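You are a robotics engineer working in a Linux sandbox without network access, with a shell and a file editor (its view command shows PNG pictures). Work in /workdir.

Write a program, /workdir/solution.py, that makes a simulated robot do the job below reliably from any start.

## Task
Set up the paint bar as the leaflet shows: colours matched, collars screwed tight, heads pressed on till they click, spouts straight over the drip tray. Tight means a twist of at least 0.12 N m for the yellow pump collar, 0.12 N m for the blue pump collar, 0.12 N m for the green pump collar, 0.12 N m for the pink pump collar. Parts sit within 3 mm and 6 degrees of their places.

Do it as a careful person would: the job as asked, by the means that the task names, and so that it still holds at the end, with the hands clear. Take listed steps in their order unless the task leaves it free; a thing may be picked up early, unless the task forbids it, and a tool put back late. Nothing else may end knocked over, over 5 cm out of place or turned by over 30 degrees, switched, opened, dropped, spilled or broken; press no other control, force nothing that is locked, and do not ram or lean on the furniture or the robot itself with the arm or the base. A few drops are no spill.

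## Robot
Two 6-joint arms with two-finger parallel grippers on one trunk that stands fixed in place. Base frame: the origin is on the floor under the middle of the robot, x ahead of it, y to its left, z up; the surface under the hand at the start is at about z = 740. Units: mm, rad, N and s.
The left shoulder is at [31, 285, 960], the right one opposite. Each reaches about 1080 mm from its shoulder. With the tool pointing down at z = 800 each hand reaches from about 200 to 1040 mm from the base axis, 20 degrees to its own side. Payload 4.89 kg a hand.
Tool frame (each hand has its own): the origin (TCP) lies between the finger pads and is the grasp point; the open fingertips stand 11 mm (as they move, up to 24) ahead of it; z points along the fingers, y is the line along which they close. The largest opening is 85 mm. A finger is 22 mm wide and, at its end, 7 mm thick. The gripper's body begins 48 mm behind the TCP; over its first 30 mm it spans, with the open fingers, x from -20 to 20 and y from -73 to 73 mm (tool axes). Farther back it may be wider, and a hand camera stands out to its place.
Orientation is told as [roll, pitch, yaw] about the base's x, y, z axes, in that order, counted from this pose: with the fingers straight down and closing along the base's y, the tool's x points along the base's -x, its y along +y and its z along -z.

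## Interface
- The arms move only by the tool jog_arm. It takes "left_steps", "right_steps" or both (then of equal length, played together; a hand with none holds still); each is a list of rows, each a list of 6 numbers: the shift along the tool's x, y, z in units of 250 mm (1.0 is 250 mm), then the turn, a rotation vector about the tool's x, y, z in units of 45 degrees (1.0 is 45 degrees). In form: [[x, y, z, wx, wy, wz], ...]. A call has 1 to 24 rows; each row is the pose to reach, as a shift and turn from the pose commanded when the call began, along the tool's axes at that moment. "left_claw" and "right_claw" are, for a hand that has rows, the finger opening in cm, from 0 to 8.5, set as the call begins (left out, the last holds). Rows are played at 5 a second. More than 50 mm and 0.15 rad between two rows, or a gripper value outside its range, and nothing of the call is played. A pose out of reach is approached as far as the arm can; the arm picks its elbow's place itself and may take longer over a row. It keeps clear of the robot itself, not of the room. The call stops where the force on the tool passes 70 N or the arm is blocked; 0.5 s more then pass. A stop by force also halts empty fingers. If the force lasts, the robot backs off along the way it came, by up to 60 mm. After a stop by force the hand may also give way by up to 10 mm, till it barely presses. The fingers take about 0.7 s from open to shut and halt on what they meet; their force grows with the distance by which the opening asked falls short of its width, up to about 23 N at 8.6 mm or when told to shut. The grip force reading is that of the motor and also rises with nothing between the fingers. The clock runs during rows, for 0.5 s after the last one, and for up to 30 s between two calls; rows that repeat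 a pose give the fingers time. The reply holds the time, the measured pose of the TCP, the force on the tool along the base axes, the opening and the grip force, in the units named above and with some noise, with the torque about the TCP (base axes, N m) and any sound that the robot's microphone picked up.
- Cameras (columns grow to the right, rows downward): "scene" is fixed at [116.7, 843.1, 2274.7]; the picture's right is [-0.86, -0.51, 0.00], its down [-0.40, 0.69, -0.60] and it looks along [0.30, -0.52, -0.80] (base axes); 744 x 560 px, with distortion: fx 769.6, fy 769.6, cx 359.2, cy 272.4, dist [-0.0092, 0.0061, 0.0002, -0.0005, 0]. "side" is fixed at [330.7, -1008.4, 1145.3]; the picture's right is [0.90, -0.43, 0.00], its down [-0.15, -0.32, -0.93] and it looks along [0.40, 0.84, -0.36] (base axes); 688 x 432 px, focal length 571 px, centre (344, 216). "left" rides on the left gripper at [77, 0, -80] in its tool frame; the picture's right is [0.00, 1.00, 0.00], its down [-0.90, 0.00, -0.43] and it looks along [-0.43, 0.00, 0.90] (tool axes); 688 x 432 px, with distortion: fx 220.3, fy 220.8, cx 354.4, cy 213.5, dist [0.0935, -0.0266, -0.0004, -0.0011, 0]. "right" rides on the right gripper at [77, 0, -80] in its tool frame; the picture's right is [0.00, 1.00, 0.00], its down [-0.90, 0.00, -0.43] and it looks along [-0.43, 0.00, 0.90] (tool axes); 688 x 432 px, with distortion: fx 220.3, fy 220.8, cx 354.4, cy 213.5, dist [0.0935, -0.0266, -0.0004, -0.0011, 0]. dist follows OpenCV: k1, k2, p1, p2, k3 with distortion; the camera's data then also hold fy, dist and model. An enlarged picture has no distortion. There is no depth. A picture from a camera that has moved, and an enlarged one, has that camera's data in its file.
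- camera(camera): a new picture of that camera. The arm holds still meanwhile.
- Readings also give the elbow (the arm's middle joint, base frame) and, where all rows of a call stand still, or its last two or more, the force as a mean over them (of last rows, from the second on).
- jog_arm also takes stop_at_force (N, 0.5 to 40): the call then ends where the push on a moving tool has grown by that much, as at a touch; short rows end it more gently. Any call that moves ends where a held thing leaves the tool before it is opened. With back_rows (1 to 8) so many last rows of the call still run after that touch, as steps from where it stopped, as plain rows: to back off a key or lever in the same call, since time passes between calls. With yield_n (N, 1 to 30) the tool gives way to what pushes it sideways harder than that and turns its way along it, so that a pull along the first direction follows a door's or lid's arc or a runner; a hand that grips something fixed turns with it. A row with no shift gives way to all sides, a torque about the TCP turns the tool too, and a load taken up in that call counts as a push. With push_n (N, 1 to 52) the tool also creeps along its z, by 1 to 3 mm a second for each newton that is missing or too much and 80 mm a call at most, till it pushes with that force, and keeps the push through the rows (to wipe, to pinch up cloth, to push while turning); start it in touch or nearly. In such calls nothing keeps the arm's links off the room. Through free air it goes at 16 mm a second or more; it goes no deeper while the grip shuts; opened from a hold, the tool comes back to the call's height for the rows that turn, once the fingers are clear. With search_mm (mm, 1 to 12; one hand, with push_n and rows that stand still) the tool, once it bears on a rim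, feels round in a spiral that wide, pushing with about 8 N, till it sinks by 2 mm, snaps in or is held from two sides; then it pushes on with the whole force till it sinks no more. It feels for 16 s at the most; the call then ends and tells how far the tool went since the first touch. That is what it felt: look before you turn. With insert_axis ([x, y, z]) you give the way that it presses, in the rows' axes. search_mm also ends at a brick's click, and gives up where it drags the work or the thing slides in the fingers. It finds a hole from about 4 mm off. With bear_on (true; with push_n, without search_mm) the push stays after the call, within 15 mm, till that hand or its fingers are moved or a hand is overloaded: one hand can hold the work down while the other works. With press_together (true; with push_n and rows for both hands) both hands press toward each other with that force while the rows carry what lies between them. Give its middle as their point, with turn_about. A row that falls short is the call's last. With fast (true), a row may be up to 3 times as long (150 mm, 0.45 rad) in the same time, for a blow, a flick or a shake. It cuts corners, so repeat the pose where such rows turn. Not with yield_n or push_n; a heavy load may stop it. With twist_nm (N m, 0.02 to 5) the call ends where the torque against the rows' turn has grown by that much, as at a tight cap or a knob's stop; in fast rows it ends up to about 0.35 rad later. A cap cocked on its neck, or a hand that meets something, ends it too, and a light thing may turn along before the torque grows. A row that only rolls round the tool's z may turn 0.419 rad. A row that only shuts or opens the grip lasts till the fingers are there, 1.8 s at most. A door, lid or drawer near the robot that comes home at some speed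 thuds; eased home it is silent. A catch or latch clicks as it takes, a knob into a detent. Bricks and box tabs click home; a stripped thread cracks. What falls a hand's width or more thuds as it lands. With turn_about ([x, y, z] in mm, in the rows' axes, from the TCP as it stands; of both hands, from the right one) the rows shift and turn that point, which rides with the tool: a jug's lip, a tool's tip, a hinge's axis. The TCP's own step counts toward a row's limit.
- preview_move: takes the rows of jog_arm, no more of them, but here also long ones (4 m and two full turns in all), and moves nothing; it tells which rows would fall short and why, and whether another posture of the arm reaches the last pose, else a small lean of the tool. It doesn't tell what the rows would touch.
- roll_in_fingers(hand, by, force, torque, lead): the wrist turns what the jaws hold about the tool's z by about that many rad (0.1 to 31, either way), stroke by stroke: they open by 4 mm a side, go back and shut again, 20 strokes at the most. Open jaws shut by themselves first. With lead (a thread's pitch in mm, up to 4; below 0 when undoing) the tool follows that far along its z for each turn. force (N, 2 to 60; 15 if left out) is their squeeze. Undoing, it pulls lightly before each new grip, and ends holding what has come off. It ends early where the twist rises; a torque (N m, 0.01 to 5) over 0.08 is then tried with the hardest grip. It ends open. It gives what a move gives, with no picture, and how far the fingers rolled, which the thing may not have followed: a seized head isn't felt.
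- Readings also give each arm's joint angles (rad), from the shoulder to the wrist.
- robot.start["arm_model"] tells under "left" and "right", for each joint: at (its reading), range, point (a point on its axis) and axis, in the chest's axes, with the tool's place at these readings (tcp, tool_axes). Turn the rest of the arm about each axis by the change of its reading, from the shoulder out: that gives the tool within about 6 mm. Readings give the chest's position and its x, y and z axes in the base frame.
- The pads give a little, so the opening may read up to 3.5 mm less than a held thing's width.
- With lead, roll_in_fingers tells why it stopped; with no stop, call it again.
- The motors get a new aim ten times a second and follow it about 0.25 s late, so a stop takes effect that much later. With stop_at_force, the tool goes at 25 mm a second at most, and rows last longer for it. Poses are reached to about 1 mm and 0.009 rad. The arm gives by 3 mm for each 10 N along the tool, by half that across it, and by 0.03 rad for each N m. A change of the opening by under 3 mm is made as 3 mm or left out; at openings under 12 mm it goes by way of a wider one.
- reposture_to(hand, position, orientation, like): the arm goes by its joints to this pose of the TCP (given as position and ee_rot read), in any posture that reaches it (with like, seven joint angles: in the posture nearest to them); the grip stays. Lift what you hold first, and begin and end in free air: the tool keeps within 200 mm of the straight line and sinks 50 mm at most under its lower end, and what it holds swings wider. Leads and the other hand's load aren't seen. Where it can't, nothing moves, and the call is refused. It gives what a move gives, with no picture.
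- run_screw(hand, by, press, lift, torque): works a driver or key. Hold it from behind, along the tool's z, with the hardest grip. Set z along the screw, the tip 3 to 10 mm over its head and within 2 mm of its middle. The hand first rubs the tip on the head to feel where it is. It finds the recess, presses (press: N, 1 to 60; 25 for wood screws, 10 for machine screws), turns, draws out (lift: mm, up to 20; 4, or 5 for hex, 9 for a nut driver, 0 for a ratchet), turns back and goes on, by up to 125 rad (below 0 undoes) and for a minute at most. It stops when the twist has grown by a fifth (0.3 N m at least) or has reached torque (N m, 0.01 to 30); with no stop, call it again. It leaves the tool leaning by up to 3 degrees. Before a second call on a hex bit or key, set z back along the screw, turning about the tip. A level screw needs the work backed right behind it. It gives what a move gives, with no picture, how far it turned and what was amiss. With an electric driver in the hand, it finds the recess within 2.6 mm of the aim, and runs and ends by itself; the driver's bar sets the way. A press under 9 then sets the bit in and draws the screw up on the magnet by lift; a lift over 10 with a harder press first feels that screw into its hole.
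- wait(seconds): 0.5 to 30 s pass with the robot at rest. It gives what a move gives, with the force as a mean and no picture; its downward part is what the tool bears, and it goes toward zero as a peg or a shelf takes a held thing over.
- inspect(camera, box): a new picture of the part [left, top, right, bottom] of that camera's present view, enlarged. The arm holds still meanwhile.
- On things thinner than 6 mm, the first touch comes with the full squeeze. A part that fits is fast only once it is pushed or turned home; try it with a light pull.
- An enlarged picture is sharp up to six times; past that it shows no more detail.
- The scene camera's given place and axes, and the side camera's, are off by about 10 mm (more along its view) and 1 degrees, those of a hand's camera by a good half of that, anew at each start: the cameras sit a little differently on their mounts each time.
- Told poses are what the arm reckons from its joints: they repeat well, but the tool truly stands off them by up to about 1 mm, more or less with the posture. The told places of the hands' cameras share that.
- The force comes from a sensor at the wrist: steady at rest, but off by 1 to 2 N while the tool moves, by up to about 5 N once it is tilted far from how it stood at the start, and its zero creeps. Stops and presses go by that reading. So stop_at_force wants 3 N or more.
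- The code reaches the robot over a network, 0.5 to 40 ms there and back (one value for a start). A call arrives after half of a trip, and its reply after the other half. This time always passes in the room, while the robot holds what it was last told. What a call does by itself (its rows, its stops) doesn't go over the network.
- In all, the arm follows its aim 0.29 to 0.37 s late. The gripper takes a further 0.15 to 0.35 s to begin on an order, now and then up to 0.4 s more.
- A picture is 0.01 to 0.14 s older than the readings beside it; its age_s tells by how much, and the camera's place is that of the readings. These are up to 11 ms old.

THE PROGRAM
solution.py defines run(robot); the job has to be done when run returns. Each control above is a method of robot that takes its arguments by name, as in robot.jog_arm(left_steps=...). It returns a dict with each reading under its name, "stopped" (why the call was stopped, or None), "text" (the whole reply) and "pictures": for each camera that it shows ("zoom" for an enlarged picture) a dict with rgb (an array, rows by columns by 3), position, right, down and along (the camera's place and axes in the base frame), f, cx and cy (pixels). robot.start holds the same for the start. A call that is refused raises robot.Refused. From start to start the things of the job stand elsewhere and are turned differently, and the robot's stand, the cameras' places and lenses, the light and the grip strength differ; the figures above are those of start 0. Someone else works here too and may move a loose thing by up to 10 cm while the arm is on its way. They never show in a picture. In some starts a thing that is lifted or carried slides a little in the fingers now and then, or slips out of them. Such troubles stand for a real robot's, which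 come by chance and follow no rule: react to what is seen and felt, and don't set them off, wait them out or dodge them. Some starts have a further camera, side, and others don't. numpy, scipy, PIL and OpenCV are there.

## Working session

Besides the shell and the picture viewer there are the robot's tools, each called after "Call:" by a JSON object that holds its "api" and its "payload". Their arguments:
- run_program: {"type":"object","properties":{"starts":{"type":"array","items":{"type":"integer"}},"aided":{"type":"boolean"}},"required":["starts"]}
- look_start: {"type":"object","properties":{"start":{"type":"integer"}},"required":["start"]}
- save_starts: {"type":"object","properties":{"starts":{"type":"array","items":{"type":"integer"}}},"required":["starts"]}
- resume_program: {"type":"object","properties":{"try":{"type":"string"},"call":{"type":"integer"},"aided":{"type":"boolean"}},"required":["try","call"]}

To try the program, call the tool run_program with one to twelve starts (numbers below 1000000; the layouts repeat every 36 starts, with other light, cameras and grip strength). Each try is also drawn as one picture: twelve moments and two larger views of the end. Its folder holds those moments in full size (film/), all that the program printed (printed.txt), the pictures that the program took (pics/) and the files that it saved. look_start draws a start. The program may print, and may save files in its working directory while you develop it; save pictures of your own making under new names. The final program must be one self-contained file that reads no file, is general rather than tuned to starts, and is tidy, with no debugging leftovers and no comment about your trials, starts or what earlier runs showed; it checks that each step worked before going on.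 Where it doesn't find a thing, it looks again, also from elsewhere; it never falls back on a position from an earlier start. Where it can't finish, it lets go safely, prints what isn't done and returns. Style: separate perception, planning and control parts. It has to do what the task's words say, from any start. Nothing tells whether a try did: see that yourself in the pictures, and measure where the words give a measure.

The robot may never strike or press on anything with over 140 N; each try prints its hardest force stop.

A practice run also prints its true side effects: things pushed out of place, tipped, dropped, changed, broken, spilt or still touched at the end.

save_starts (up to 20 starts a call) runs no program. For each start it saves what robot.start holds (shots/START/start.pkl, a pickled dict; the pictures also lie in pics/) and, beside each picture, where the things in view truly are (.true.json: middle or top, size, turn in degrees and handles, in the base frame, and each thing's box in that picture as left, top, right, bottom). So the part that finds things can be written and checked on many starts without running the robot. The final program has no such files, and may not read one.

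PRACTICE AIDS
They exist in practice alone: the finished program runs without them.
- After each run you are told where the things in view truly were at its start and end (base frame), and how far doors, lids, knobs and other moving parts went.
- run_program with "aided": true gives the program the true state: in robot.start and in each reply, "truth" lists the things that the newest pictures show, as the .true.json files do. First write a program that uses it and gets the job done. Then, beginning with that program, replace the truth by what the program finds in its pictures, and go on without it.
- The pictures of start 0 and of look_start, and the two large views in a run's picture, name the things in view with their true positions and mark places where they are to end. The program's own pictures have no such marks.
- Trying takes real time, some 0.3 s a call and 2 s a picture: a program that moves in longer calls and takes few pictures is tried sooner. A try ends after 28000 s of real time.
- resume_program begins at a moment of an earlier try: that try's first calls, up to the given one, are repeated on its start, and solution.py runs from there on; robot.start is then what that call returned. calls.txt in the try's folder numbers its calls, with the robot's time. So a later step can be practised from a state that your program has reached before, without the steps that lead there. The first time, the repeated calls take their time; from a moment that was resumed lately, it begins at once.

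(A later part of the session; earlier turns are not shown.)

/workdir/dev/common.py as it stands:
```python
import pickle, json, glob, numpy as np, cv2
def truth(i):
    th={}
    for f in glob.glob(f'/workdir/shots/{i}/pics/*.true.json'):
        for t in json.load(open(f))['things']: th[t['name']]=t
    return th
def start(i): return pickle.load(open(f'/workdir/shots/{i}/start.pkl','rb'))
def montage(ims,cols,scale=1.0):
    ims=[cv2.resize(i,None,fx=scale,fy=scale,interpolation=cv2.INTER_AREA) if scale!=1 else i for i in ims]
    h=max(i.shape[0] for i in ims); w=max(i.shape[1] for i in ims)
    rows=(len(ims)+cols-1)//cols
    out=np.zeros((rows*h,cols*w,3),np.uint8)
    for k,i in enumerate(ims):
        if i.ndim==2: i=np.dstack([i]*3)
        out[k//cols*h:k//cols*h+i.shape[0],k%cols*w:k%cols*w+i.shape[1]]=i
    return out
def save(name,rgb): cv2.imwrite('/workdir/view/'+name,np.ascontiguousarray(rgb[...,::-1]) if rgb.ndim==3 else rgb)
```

View /workdir/view/a.png

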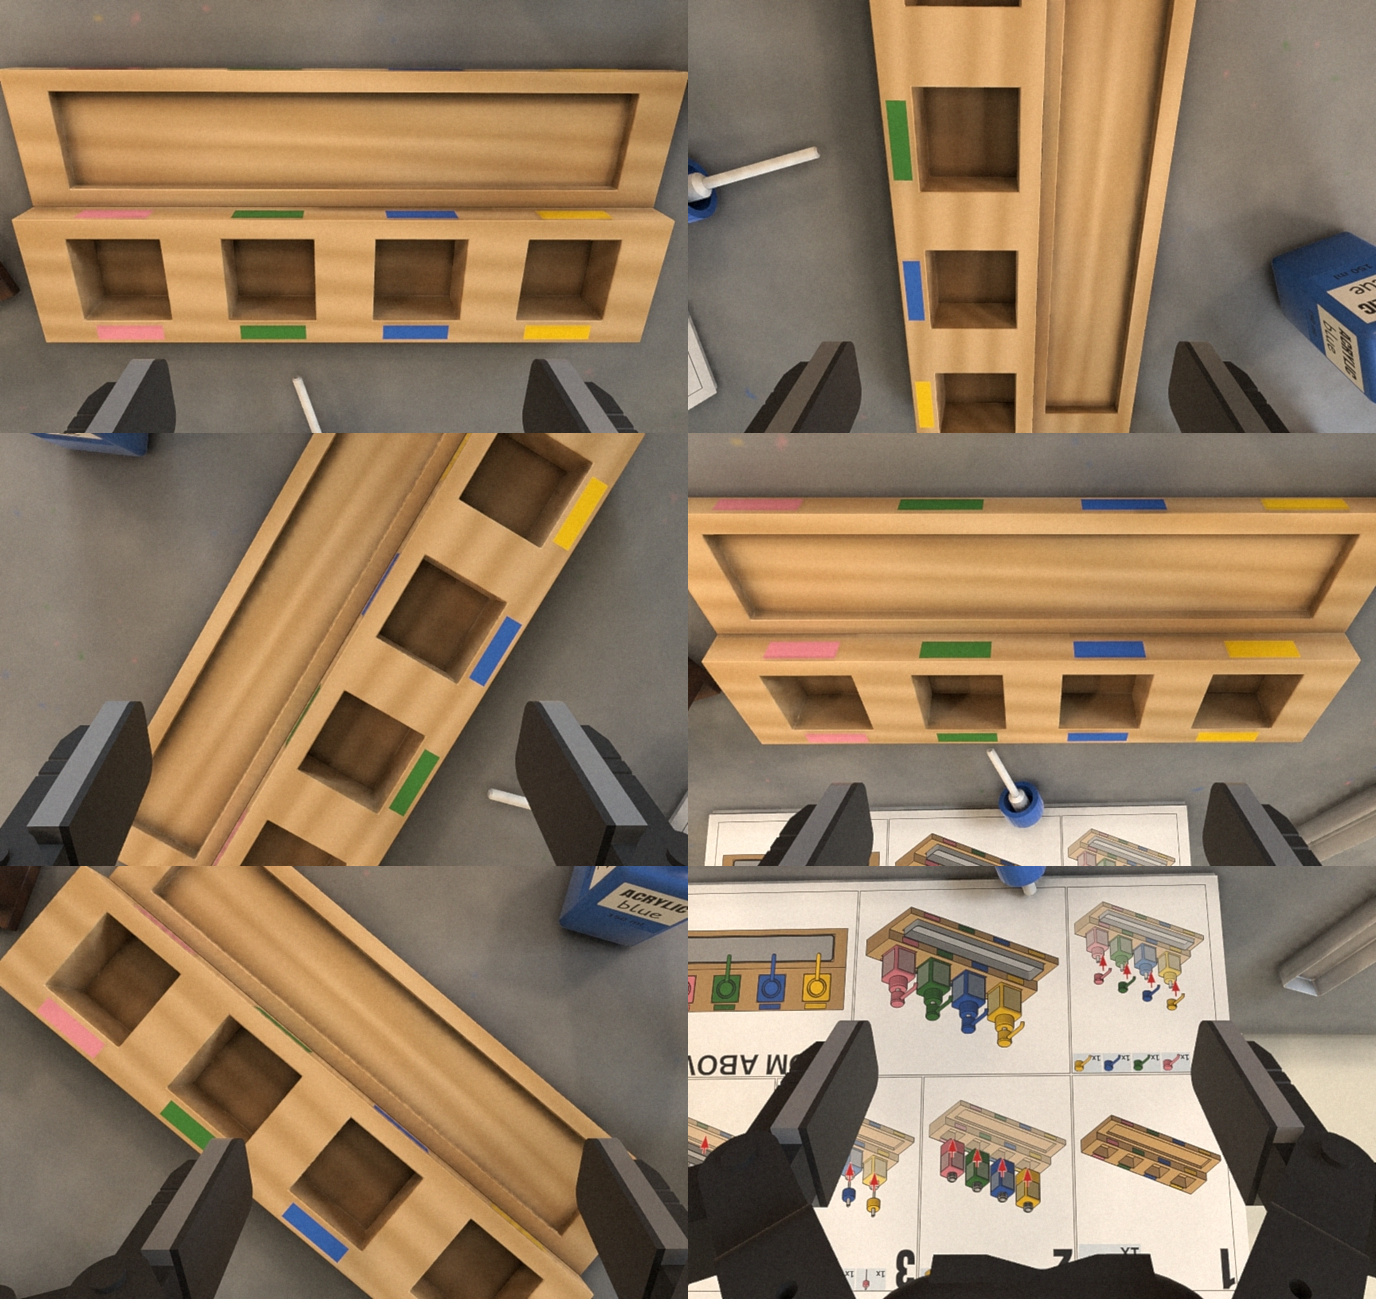

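View /workdir/view/b.png

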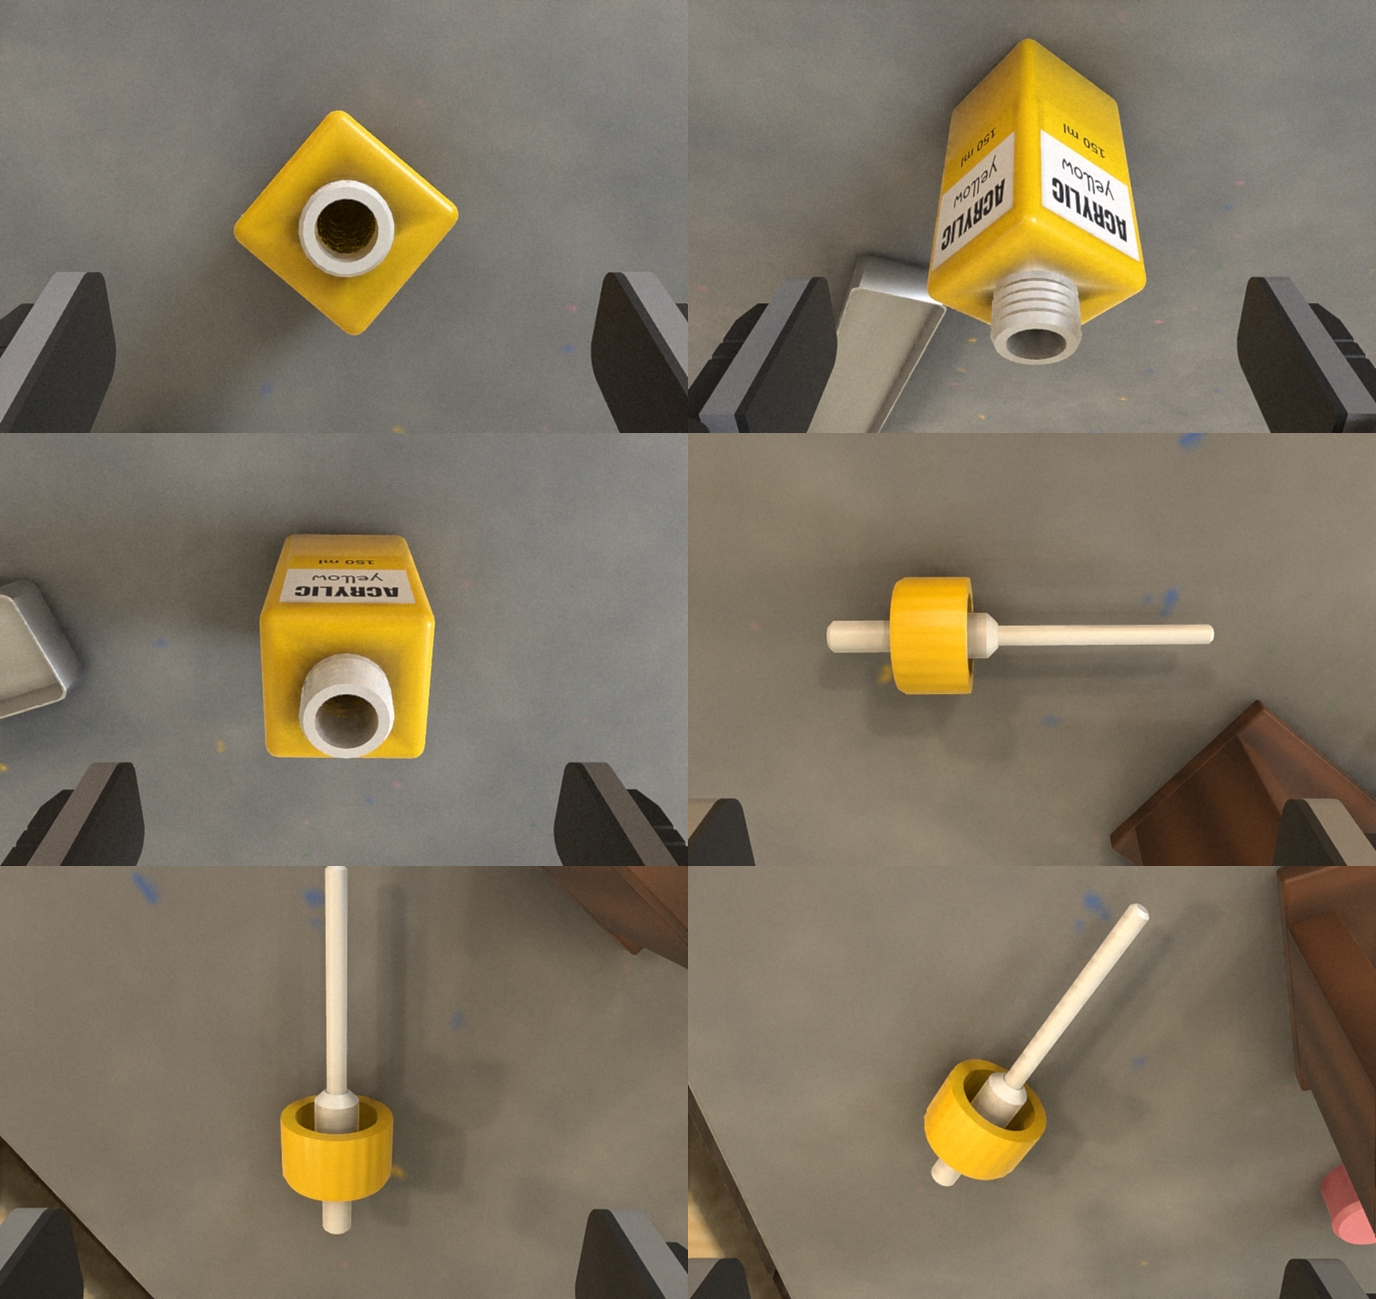

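View /workdir/view/c.png

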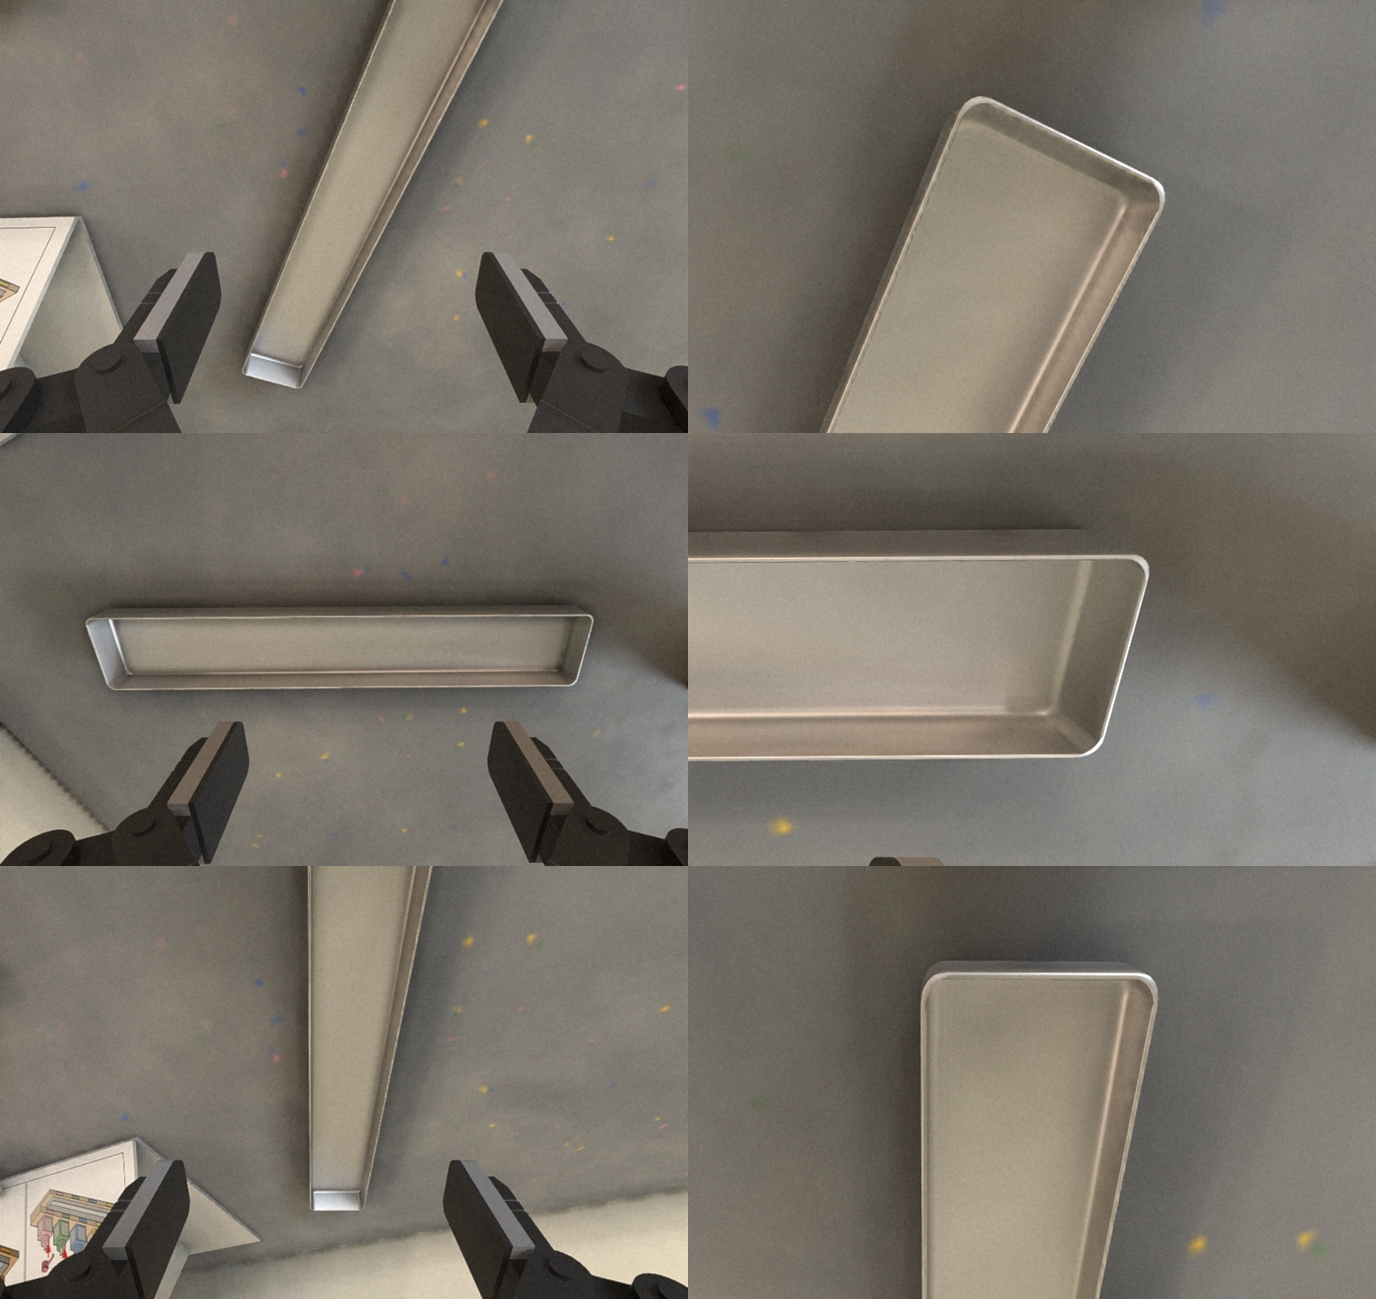

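View /workdir/view/d.png

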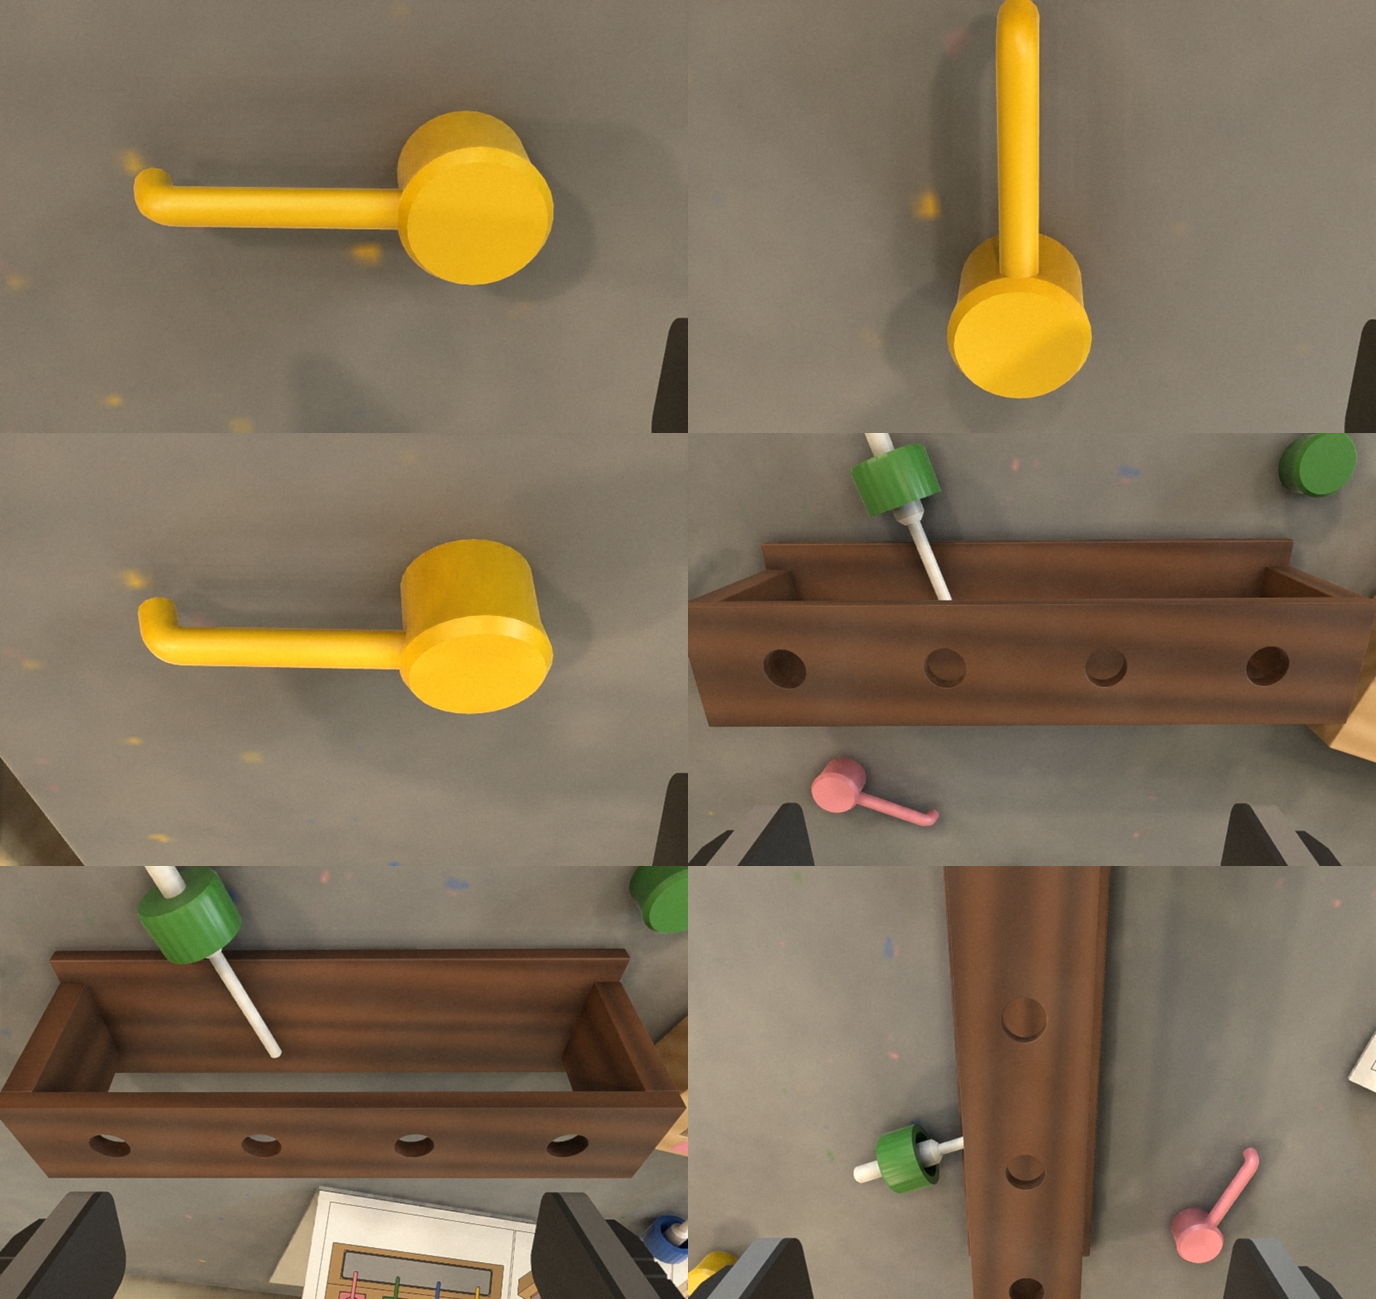

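View /workdir/view/e.png

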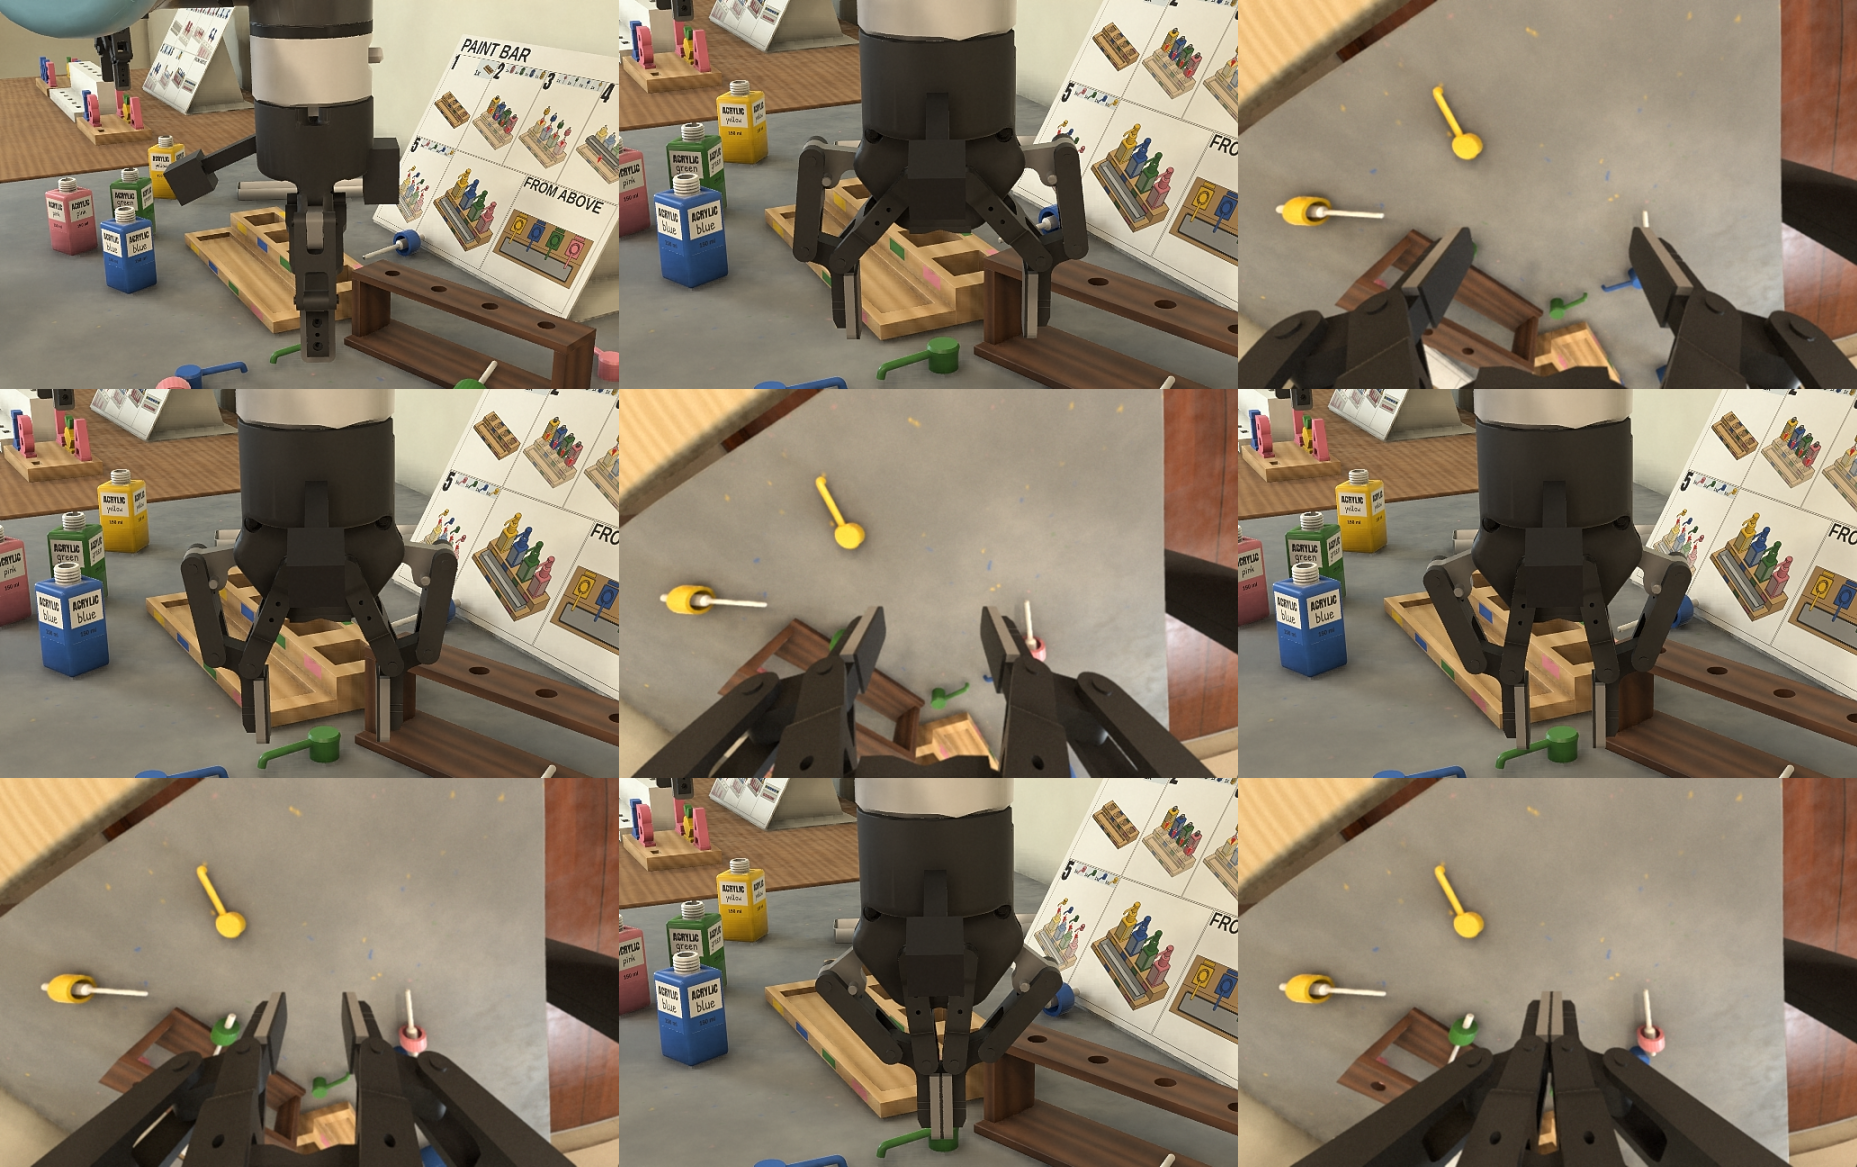

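```bash
cd /workdir/dev; cat > geo.py <<'E'
from common import *
from scipy.spatial.transform import Rotation as Rot
from scipy.optimize import least_squares
from scipy.ndimage import map_coordinates, gaussian_filter1d
class Cam:
    def __init__(s,p,he=np.zeros(6)):
        s.rgb=p['rgb']; s.f=p['f']; s.c0=np.array(p['position']); s.A0=np.array([p['right'],p['down'],p['along']]); s.pp=np.array([p['cx'],p['cy']]); s.he=he
        u,_,vt=np.linalg.svd(s.A0); s.A0=u@vt
        s.img=s.rgb.astype(np.float32)
    def pose(s,he=None):
        he=s.he if he is None else he
        return s.c0+s.A0.T@he[:3], Rot.from_rotvec(he[3:]).as_matrix()@s.A0
    def proj(s,P,he=None):
        c,A=s.pose(he); q=(P-c)@A.T
        return q[...,:2]/q[...,2:]*s.f+s.pp
    def ray(s,uv):
        c,A=s.pose(); d=np.r_[(np.array(uv,float)-s.pp)/s.f,1]@A; return c,d/np.linalg.norm(d)
    def onz(s,uv,z):
        c,d=s.ray(uv); return c+d*(z-c[2])/d[2]
def search(cam,uv,n,rad):
    t=np.arange(-rad-2,rad+2.01,0.5)
    pts=uv[:,None]+n[:,None]*t[None,:,None]
    tan=np.stack([-n[:,1],n[:,0]],1)
    prof=sum(cv2.remap(cam.img,(pts+tan[:,None]*k).astype(np.float32),None,cv2.INTER_LINEAR) for k in(-2,-1,0,1,2))/5
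    g=np.linalg.norm(gaussian_filter1d(prof,1.5,axis=1,order=1),axis=2)*2
    g[:,:4]=0;g[:,-4:]=0
    k=np.argmax(g*np.exp(-0.5*(t/rad/1.2)**2),1); k=np.clip(k,1,len(t)-2); i=np.arange(len(k))
    a,b,c=g[i,k-1],g[i,k],g[i,k+1]
    off=t[k]+0.5*np.clip(0.5*(a-c)/np.minimum(a-2*b+c,-1e-6),-1,1)
    H,W=cam.img.shape[:2]
    ok=(uv[:,0]>3)&(uv[:,0]<W-4)&(uv[:,1]>3)&(uv[:,1]<H-4)&(b>3)
    return off,ok
E
cat > g1.py <<'E'
from geo import *
L=pickle.load(open('../runs/004_start0/log.pkl','rb'))
cams=[Cam(L[k]['pic']) for k in(1,3,5,7,9)]
c=cams[0]
for uv,z in [((13,219),776),((673,221),776),((46,342),776),((641,342),776),((66,239),776),((165,239),776),((171,319),776),((221,239),776),((315,239),776),((375,240),776),((468,240),776),((528,240),776),((621,240),776),((49,92),754),((639,94),754),((619,189),754),((70,187),754),((344,70),754),((344,207),754),((240,325),776),((306,339),776)]:
    print(uv,np.round(c.onz(uv,z)-[709,-40,740],1))
E
python3 g1.py
```

```text
(13, 219) [  -1.9 -159.5   36. ]
(673, 221) [ -0.7 156.7  36. ]
(46, 342) [  68.  -161.2   36. ]
(641, 342) [ 68.2 158.2  36. ]
(66, 239) [   8.4 -136.5   36. ]
(165, 239) [  8.5 -88.3  36. ]
(171, 319) [ 53.7 -91.9  36. ]
(221, 239) [  8.5 -61.   36. ]
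(315, 239) [  8.5 -15.2  36. ]
(375, 240) [ 9.1 14.1 36. ]
(468, 240) [ 9.1 59.4 36. ]
(528, 240) [ 9.1 88.7 36. ]
(621, 240) [  9.2 134.   36. ]
(49, 92) [ -57.3 -140.    14. ]
(639, 94) [-56.1 138.1  14. ]
(619, 189) [ -9.9 139.2  14. ]
(70, 187) [ -11.2 -140.7   14. ]
(344, 70) [-66.8  -1.   14. ]
(344, 207) [-0.4 -1.1 14. ]
(240, 325) [ 57.4 -56.   36. ]
(306, 339) [ 66.2 -21.5  36. ]
```

```bash
cd /workdir/dev; cat > g1.py <<'E'
from geo import *
L=pickle.load(open('../runs/004_start0/log.pkl','rb'))
cams=[Cam(L[k]['pic']) for k in(1,3,5,7,9)]
names=['step','zlow','px0','px1','pw','pitch','rx0','rx1','rl','lx0','lx1','lw','fz0','fz1','L','back','front','H']
g0=np.array([0,14,9,57,24,78,-58,-10,145,59,68,18,19,32,165,70,-70,36.])
def rect(x0,x1,y0,y1,z): 
    p=[(x0,y0,z),(x1,y0,z),(x1,y1,z),(x0,y1,z)]; return [(p[i],p[(i+1)%4]) for i in range(4)]
def lines(g):
    step,zl,px0,px1,pw,pitch,rx0,rx1,rl,lx0,lx1,lw,fz0,fz1,Ln,back,front,H=g
    E=rect(step,back,-Ln,Ln,H)+[e for i,e in enumerate(rect(front,step,-Ln,Ln,zl)) if i!=1]+rect(rx0,rx1,-rl,rl,zl)
    for k in range(4):
        y=(k-1.5)*pitch
        E+=rect(px0,px1,y-pw,y+pw,H)+rect(lx0,lx1,y-lw,y+lw,H)
    return np.array(E,float)
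def world(P,x): 
    return P@Rot.from_euler('z',x[3]).as_matrix().T+[709+x[0],-40+x[1],740+x[2]]
clicks={0:[((0,-165,36),(13,219)),((0,165,36),(673,221)),((70,-165,36),(46,342)),((70,165,36),(641,342))],
3:[((0,-165,36),(702-688,661-433)),((0,165,36),(1361-688,660-433)),((70,-165,36),(762-688,743-433)),((70,165,36),(1291-688,742-433))],
1:[((9,-15,36),(1019-688,192)),((9,-63,36),(1019-688,89)),((57,-63,36),(912-688,88))],
2:[((9,15,36),(378,633-433)),((9,63,36),(427,556-433))],
4:[((9,-141,36),(108,914-866)),((9,-93,36),(181,974-866)),((9,63,36),(421,1177-866))]}
def r0(x):
    return np.concatenate([cams[k].proj(world(np.array(P,float),x[6:]),x[:6])-uv for k,v in clicks.items() for P,uv in v]+[x[8:9]*5])
s=least_squares(r0,np.zeros(10),x_scale=[1,1,1,.003,.003,.003,1,1,1,.003]); print(s.x.round(4),np.abs(s.fun).max())
x=np.r_[s.x,g0]
for rad in(6,4,3,2,2):
    E=lines(x[10:]); ln=np.linalg.norm(E[:,1]-E[:,0],axis=1)
    idx=np.concatenate([[i]*max(2,int(l/6)) for i,l in enumerate(ln)]); t=np.concatenate([(np.arange(max(2,int(l/6)))+.5)/max(2,int(l/6)) for l in ln])
    pts=lambda x,dt=0:(lambda E:world(E[idx,0]+(E[idx,1]-E[idx,0])*(t+dt)[:,None],x[6:10]))(lines(x[10:]))
    obs=[]
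    for c in cams:
        uv=c.proj(pts(x),x[:6]); d=c.proj(pts(x,.001),x[:6])-uv; d/=np.linalg.norm(d,axis=1)[:,None]; n=np.stack([d[:,1],-d[:,0]],1)
        off,ok=search(c,uv,n,rad); obs.append((uv+n*off[:,None],n,ok))
    def res(x):
        P=pts(x)
        return np.concatenate([((c.proj(P,x[:6])-u)*n).sum(1)[ok] for c,(u,n,ok) in zip(cams,obs)]+[x[8:9]*3,(x[10:]-g0)*0.02,(x[25:26]+x[26:27])*10,(x[27:28]-36)*10])
    s=least_squares(res,x,loss='soft_l1',f_scale=.4,x_scale='jac'); x=s.x
    print(rad,np.median(np.abs(s.fun)),x[:10].round(4))
print({n:round(float(v),2) for n,v in zip(names,x[10:])})
np.save('he_left0.npy',x[:6])
for c,(u,n,ok) in zip(cams,obs):
    r=((c.proj(pts(x),x[:6])-u)*n)[ok]
    print(np.median(np.abs(r.sum(1))))
E
python3 g1.py
```

```text
[-4.04810e+00  3.29130e+00 -1.03871e+01 -9.00000e-03 -1.57000e-02
  1.10000e-03 -2.44000e-01  3.20000e-02 -6.42000e-02 -2.10000e-03] 7.899673498962329
6 0.2325026652815771 [-2.37290e+00  2.14440e+00 -1.02025e+01 -6.10000e-03 -9.40000e-03
  3.40000e-03 -3.41000e-02 -6.91300e-01 -1.43300e-01  1.90000e-03]
4 0.18987684794592552 [-2.38060e+00  2.03600e+00 -1.03454e+01 -5.70000e-03 -9.40000e-03
  3.50000e-03 -3.20000e-02 -7.09500e-01 -1.48400e-01  2.20000e-03]
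3 0.18545566557811433 [-2.38290e+00  1.99250e+00 -1.03521e+01 -5.60000e-03 -9.40000e-03
  3.50000e-03 -1.67000e-02 -7.10100e-01 -1.91200e-01  2.30000e-03]
2 0.17402250416378162 [-2.35180e+00  2.09360e+00 -1.01274e+01 -6.00000e-03 -9.30000e-03
  3.20000e-03 -3.33000e-02 -6.85800e-01 -1.43900e-01  1.70000e-03]
2 0.16761043697892647 [-2.34420e+00  2.07940e+00 -1.01221e+01 -5.90000e-03 -9.30000e-03
  3.20000e-03 -3.55000e-02 -6.86900e-01 -1.34500e-01  1.60000e-03]
{'step': -2.1, 'zlow': 16.03, 'px0': 8.47, 'px1': 55.82, 'pw': 23.74, 'pitch': 78.35, 'rx0': -60.41, 'rx1': -12.01, 'rl': 143.74, 'lx0': 59.21, 'lx1': 70.21, 'lw': 18.05, 'fz0': 19.0, 'fz1': 32.0, 'L': 165.49, 'back': 70.22, 'front': -70.22, 'H': 35.99}
0.1819595148405843
0.1571970829693103
0.1418020410496185
0.24318750260268077
0.1579817978552439
```

```bash
cd /workdir/dev; cat > g2.py <<'E'
from geo import *
L=pickle.load(open('../runs/004_start0/log.pkl','rb'))
heL=np.load('he_left0.npy')
C={k:Cam(L[k]['pic'],heL if L[k]['cam']=='left' else np.zeros(6)) for k in range(30)}
def ring(r,z,n=48):
    a=np.arange(n)*2*np.pi/n; return np.stack([r*np.cos(a),r*np.sin(a),np.full(n,z)],1)
def lathe(prof): return np.concatenate([ring(r,z) for r,z in prof])
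def rrect(hx,hy,r,z):
    a=np.linspace(0,np.pi/2,6)
    return np.concatenate([np.stack([sx*(hx-r)+r*np.cos(a+k*np.pi/2),sy*(hy-r)+r*np.sin(a+k*np.pi/2),np.full(6,z)],1) for k,(sx,sy) in enumerate([(1,1),(-1,1),(-1,-1),(1,-1)])])
def ball(c,r):
    return np.concatenate([ring(r*np.cos(a),r*np.sin(a),16) for a in np.linspace(-1.4,1.4,9)])+c
def fit(cams,model,x,names,x0,w,rads=(10,6,4,3,2,2),out='f.png'):
    # model(x)-> (list of pieces in world, he, group ids)
    for rad in rads:
        obs=[]; ims=[]
        for ci,c in enumerate(cams):
            pieces,he,hides=model(x,ci); polys=[]; S=[]
            for V in pieces:
                uv=c.proj(V,he).astype(np.float32); h=cv2.convexHull(uv,returnPoints=False)[:,0]; polys.append((uv,h))
            im=cv2.resize(c.rgb,None,fx=1,fy=1).copy()
            for i,(uv,h) in enumerate(polys):
                a,b=h,np.roll(h,-1); ln=np.linalg.norm(uv[b]-uv[a],axis=1); cum=np.r_[0,np.cumsum(ln)]
                s=np.arange(0,cum[-1],5.); k=np.searchsorted(cum,s,'right')-1; t=(s-cum[k])/ln[k]
                p=uv[a[k]]*(1-t)[:,None]+uv[b[k]]*t[:,None]; d=(uv[b[k]]-uv[a[k]])/ln[k][:,None]; n=np.stack([d[:,1],-d[:,0]],1)
                # perspective-correct
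                cc,A=c.pose(he); z=(pieces[i]-cc)@A[2]; t=t/z[b[k]]/(t/z[b[k]]+(1-t)/z[a[k]])
                off,ok=search(c,p,n,rad)
                for j in hides(i):
                    poly=polys[j][0][polys[j][1]]
                    ok&=np.array([cv2.pointPolygonTest(poly,tuple(map(float,q)),True)<-1.5 for q in p])
                S.append((i,a[k][ok],b[k][ok],t[ok],(p+n*off[:,None])[ok],n[ok]))
                for q,o in zip(p[ok],off[ok]): cv2.circle(im,tuple(int(round(v)) for v in q),1,(0,255,0) if abs(o)<1 else (255,0,0),-1)
            obs.append(S); ims.append(im)
        def res(x):
            R=[]
            for ci,(c,S) in enumerate(zip(cams,obs)):
                pieces,he,_=model(x,ci)
                for i,a,b,t,u,n in S:
                    P=pieces[i][a]*(1-t)[:,None]+pieces[i][b]*t[:,None]
                    R.append(((c.proj(P,he)-u)*n).sum(1))
            return np.concatenate(R+[(x-x0)*w])
        s=least_squares(res,x,loss='soft_l1',f_scale=.4,x_scale='jac',max_nfev=15); x=s.x
    print('med',np.median(np.abs(s.fun)),{n:round(float(v),4 if abs(v)<.1 else 2) for n,v in zip(names,x)})
    save(out,montage(ims,3,0.9))
    return x
def place(V,p,e): return V@Rot.from_euler('xyz',e).as_matrix().T+p
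if __name__=='__main__':
  # bottle
  d=dict(x=686,y=373,yaw=np.radians(140),hw=23,r=4,H=84,nr=12,nt=99,ni=8.5,rt=11)
  def model(x,ci):
    X,Y,yaw,hw,r,H,nr,nt,ni,rt=x
    body=np.concatenate([rrect(hw-r*(1-np.cos(a)),hw-r*(1-np.cos(a)),max(r*np.cos(a),.01),z) for a in(0,.4,.8,1.2,1.57) for z in(r-r*np.sin(a),H-r+r*np.sin(a))])
    P=[body,lathe([(nr,H+1),(nr,nt-1.5),(rt,nt)]),ring(ni,nt)]
    return [place(V,[X,Y,740],[0,0,yaw]) for V in P],heL,lambda i:[1] if i==0 else []
  x0=np.array(list(d.values()),float); fit([C[k] for k in(12,13,14)],model,x0,list(d),x0,0.02,out='f1.png')
  d=dict(x=916,y=260,yaw=np.radians(158),hx=142,hy=23,r=5,H=20,bx=139,by=20)
  def model(x,ci):
    X,Y,yaw,hx,hy,r,H,bx,by=x
    P=[rrect(hx,hy,r,H),np.r_[rrect(hx,hy,r,H),rrect(bx,by,r,1.5)]]
    return [place(V,[X,Y,740],[0,0,yaw]) for V in P],heL,lambda i:[0] if i==1 else []
  x0=np.array(list(d.values()),float); fit([C[k] for k in range(15,21)],model,x0,list(d),x0,0.02,rads=(6,4,3,2,2),out='f2.png')
  d=dict(h0=0,h1=0,h2=0,h3=0,h4=0,h5=0,x=830,y=-557,z=755.5,yaw=np.radians(59),tilt=np.radians(88),cr=16.5,c0=15,c1=37,sr=4.5,br=6.5,b0=10,b1=7,tr=3,t0=-55,ch=1.2,
         hx=637,hy=-582,hyaw=np.radians(-6),r0=10.5,r1=12,z1=16,z2=18.5,r2=10.8,H=20.5,off=23.5,spr=3,sz0=15.5,sz1=14,sl=54,tl=56.5,tz=7)
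  def model(x,ci):
    g=dict(zip(d,x)); G=type('G',(),g)
    if ci<3:
        P=[lathe([(G.cr,G.c0),(G.cr,G.c1-G.ch),(G.cr-G.ch,G.c1)]),lathe([(G.sr,G.c1),(G.sr,54),(G.sr-1,55)]),lathe([(G.br,G.c0),(G.br,G.b0),(G.tr+.5,G.b1)]),lathe([(G.tr,G.b1),(G.tr,G.t0+.8),(G.tr-.8,G.t0)])]
        return [place(V,[G.x,G.y,G.z],[G.tilt,0,G.yaw]) for V in P],x[:6],lambda i:[j for j in range(4) if j!=i]
    P=[lathe([(G.r0,0),(G.r0,G.z1-3)]),lathe([(G.r0,G.z1-3),(G.r1,G.z1),(G.r1,G.z2),(G.r2,G.H)]),np.r_[ball([0,-8,G.sz0],G.spr),ball([0,-G.sl,G.sz1],G.spr)],np.r_[ball([0,-G.sl,G.sz1],G.spr),ring(G.spr*.9,0)+[0,-G.tl,G.tz]]]
    return [place(V+[0,23.5,0],[G.hx,G.hy,740],[0,0,G.hyaw]) for V in P],x[:6],lambda i:[j for j in range(4) if j!=i]
  x0=np.array(list(d.values()),float); w=np.full(len(x0),.05); w[[8,11,25,19]]=5
  x=fit([C[k] for k in range(21,27)],model,x0,list(d),x0,w,rads=(40,30,20,12,8,5,3,2,2),out='f3.png'); np.save('he_right0.npy',x[:6])
E
time python3 g2.py; python3 -c "
from common import *
save('f.png',np.vstack([cv2.imread('../view/f%d.png'%k)[...,::-1] for k in(1,3)]))"
```

```text
med 0.22767384323892553 {'x': 686.06, 'y': 372.5, 'yaw': 2.44, 'hw': 23.15, 'r': 4.15, 'H': 84.56, 'nr': 11.98, 'nt': 99.72, 'ni': 7.87, 'rt': 10.86}
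med 0.23652720085072834 {'x': 915.95, 'y': 258.93, 'yaw': 2.76, 'hx': 142.42, 'hy': 23.04, 'r': 4.66, 'H': 19.91, 'bx': 142.37, 'by': 17.06}
med 0.3825498985741934 {'h0': -0.76, 'h1': 1.65, 'h2': 25.28, 'h3': -0.0013, 'h4': -0.0099, 'h5': -0.0257, 'x': 826.41, 'y': -556.33, 'z': 755.26, 'yaw': 1.02, 'tilt': 1.62, 'cr': 15.15, 'c0': 18.63, 'c1': 36.35, 'sr': 4.14, 'br': 2.44, 'b0': 10.0, 'b1': -59.93, 'tr': 3.23, 't0': -55.0, 'ch': 2.08, 'hx': 635.58, 'hy': -585.91, 'hyaw': -0.13, 'r0': 11.34, 'r1': 11.91, 'z1': 22.19, 'z2': 25.33, 'r2': 10.8, 'H': 20.5, 'off': 23.5, 'spr': 0.0008, 'sz0': 14.53, 'sz1': 12.84, 'sl': 48.29, 'tl': 56.04, 'tz': -24.02}
real	0m10.387s
user	0m18.210s
sys	0m0.199s
```

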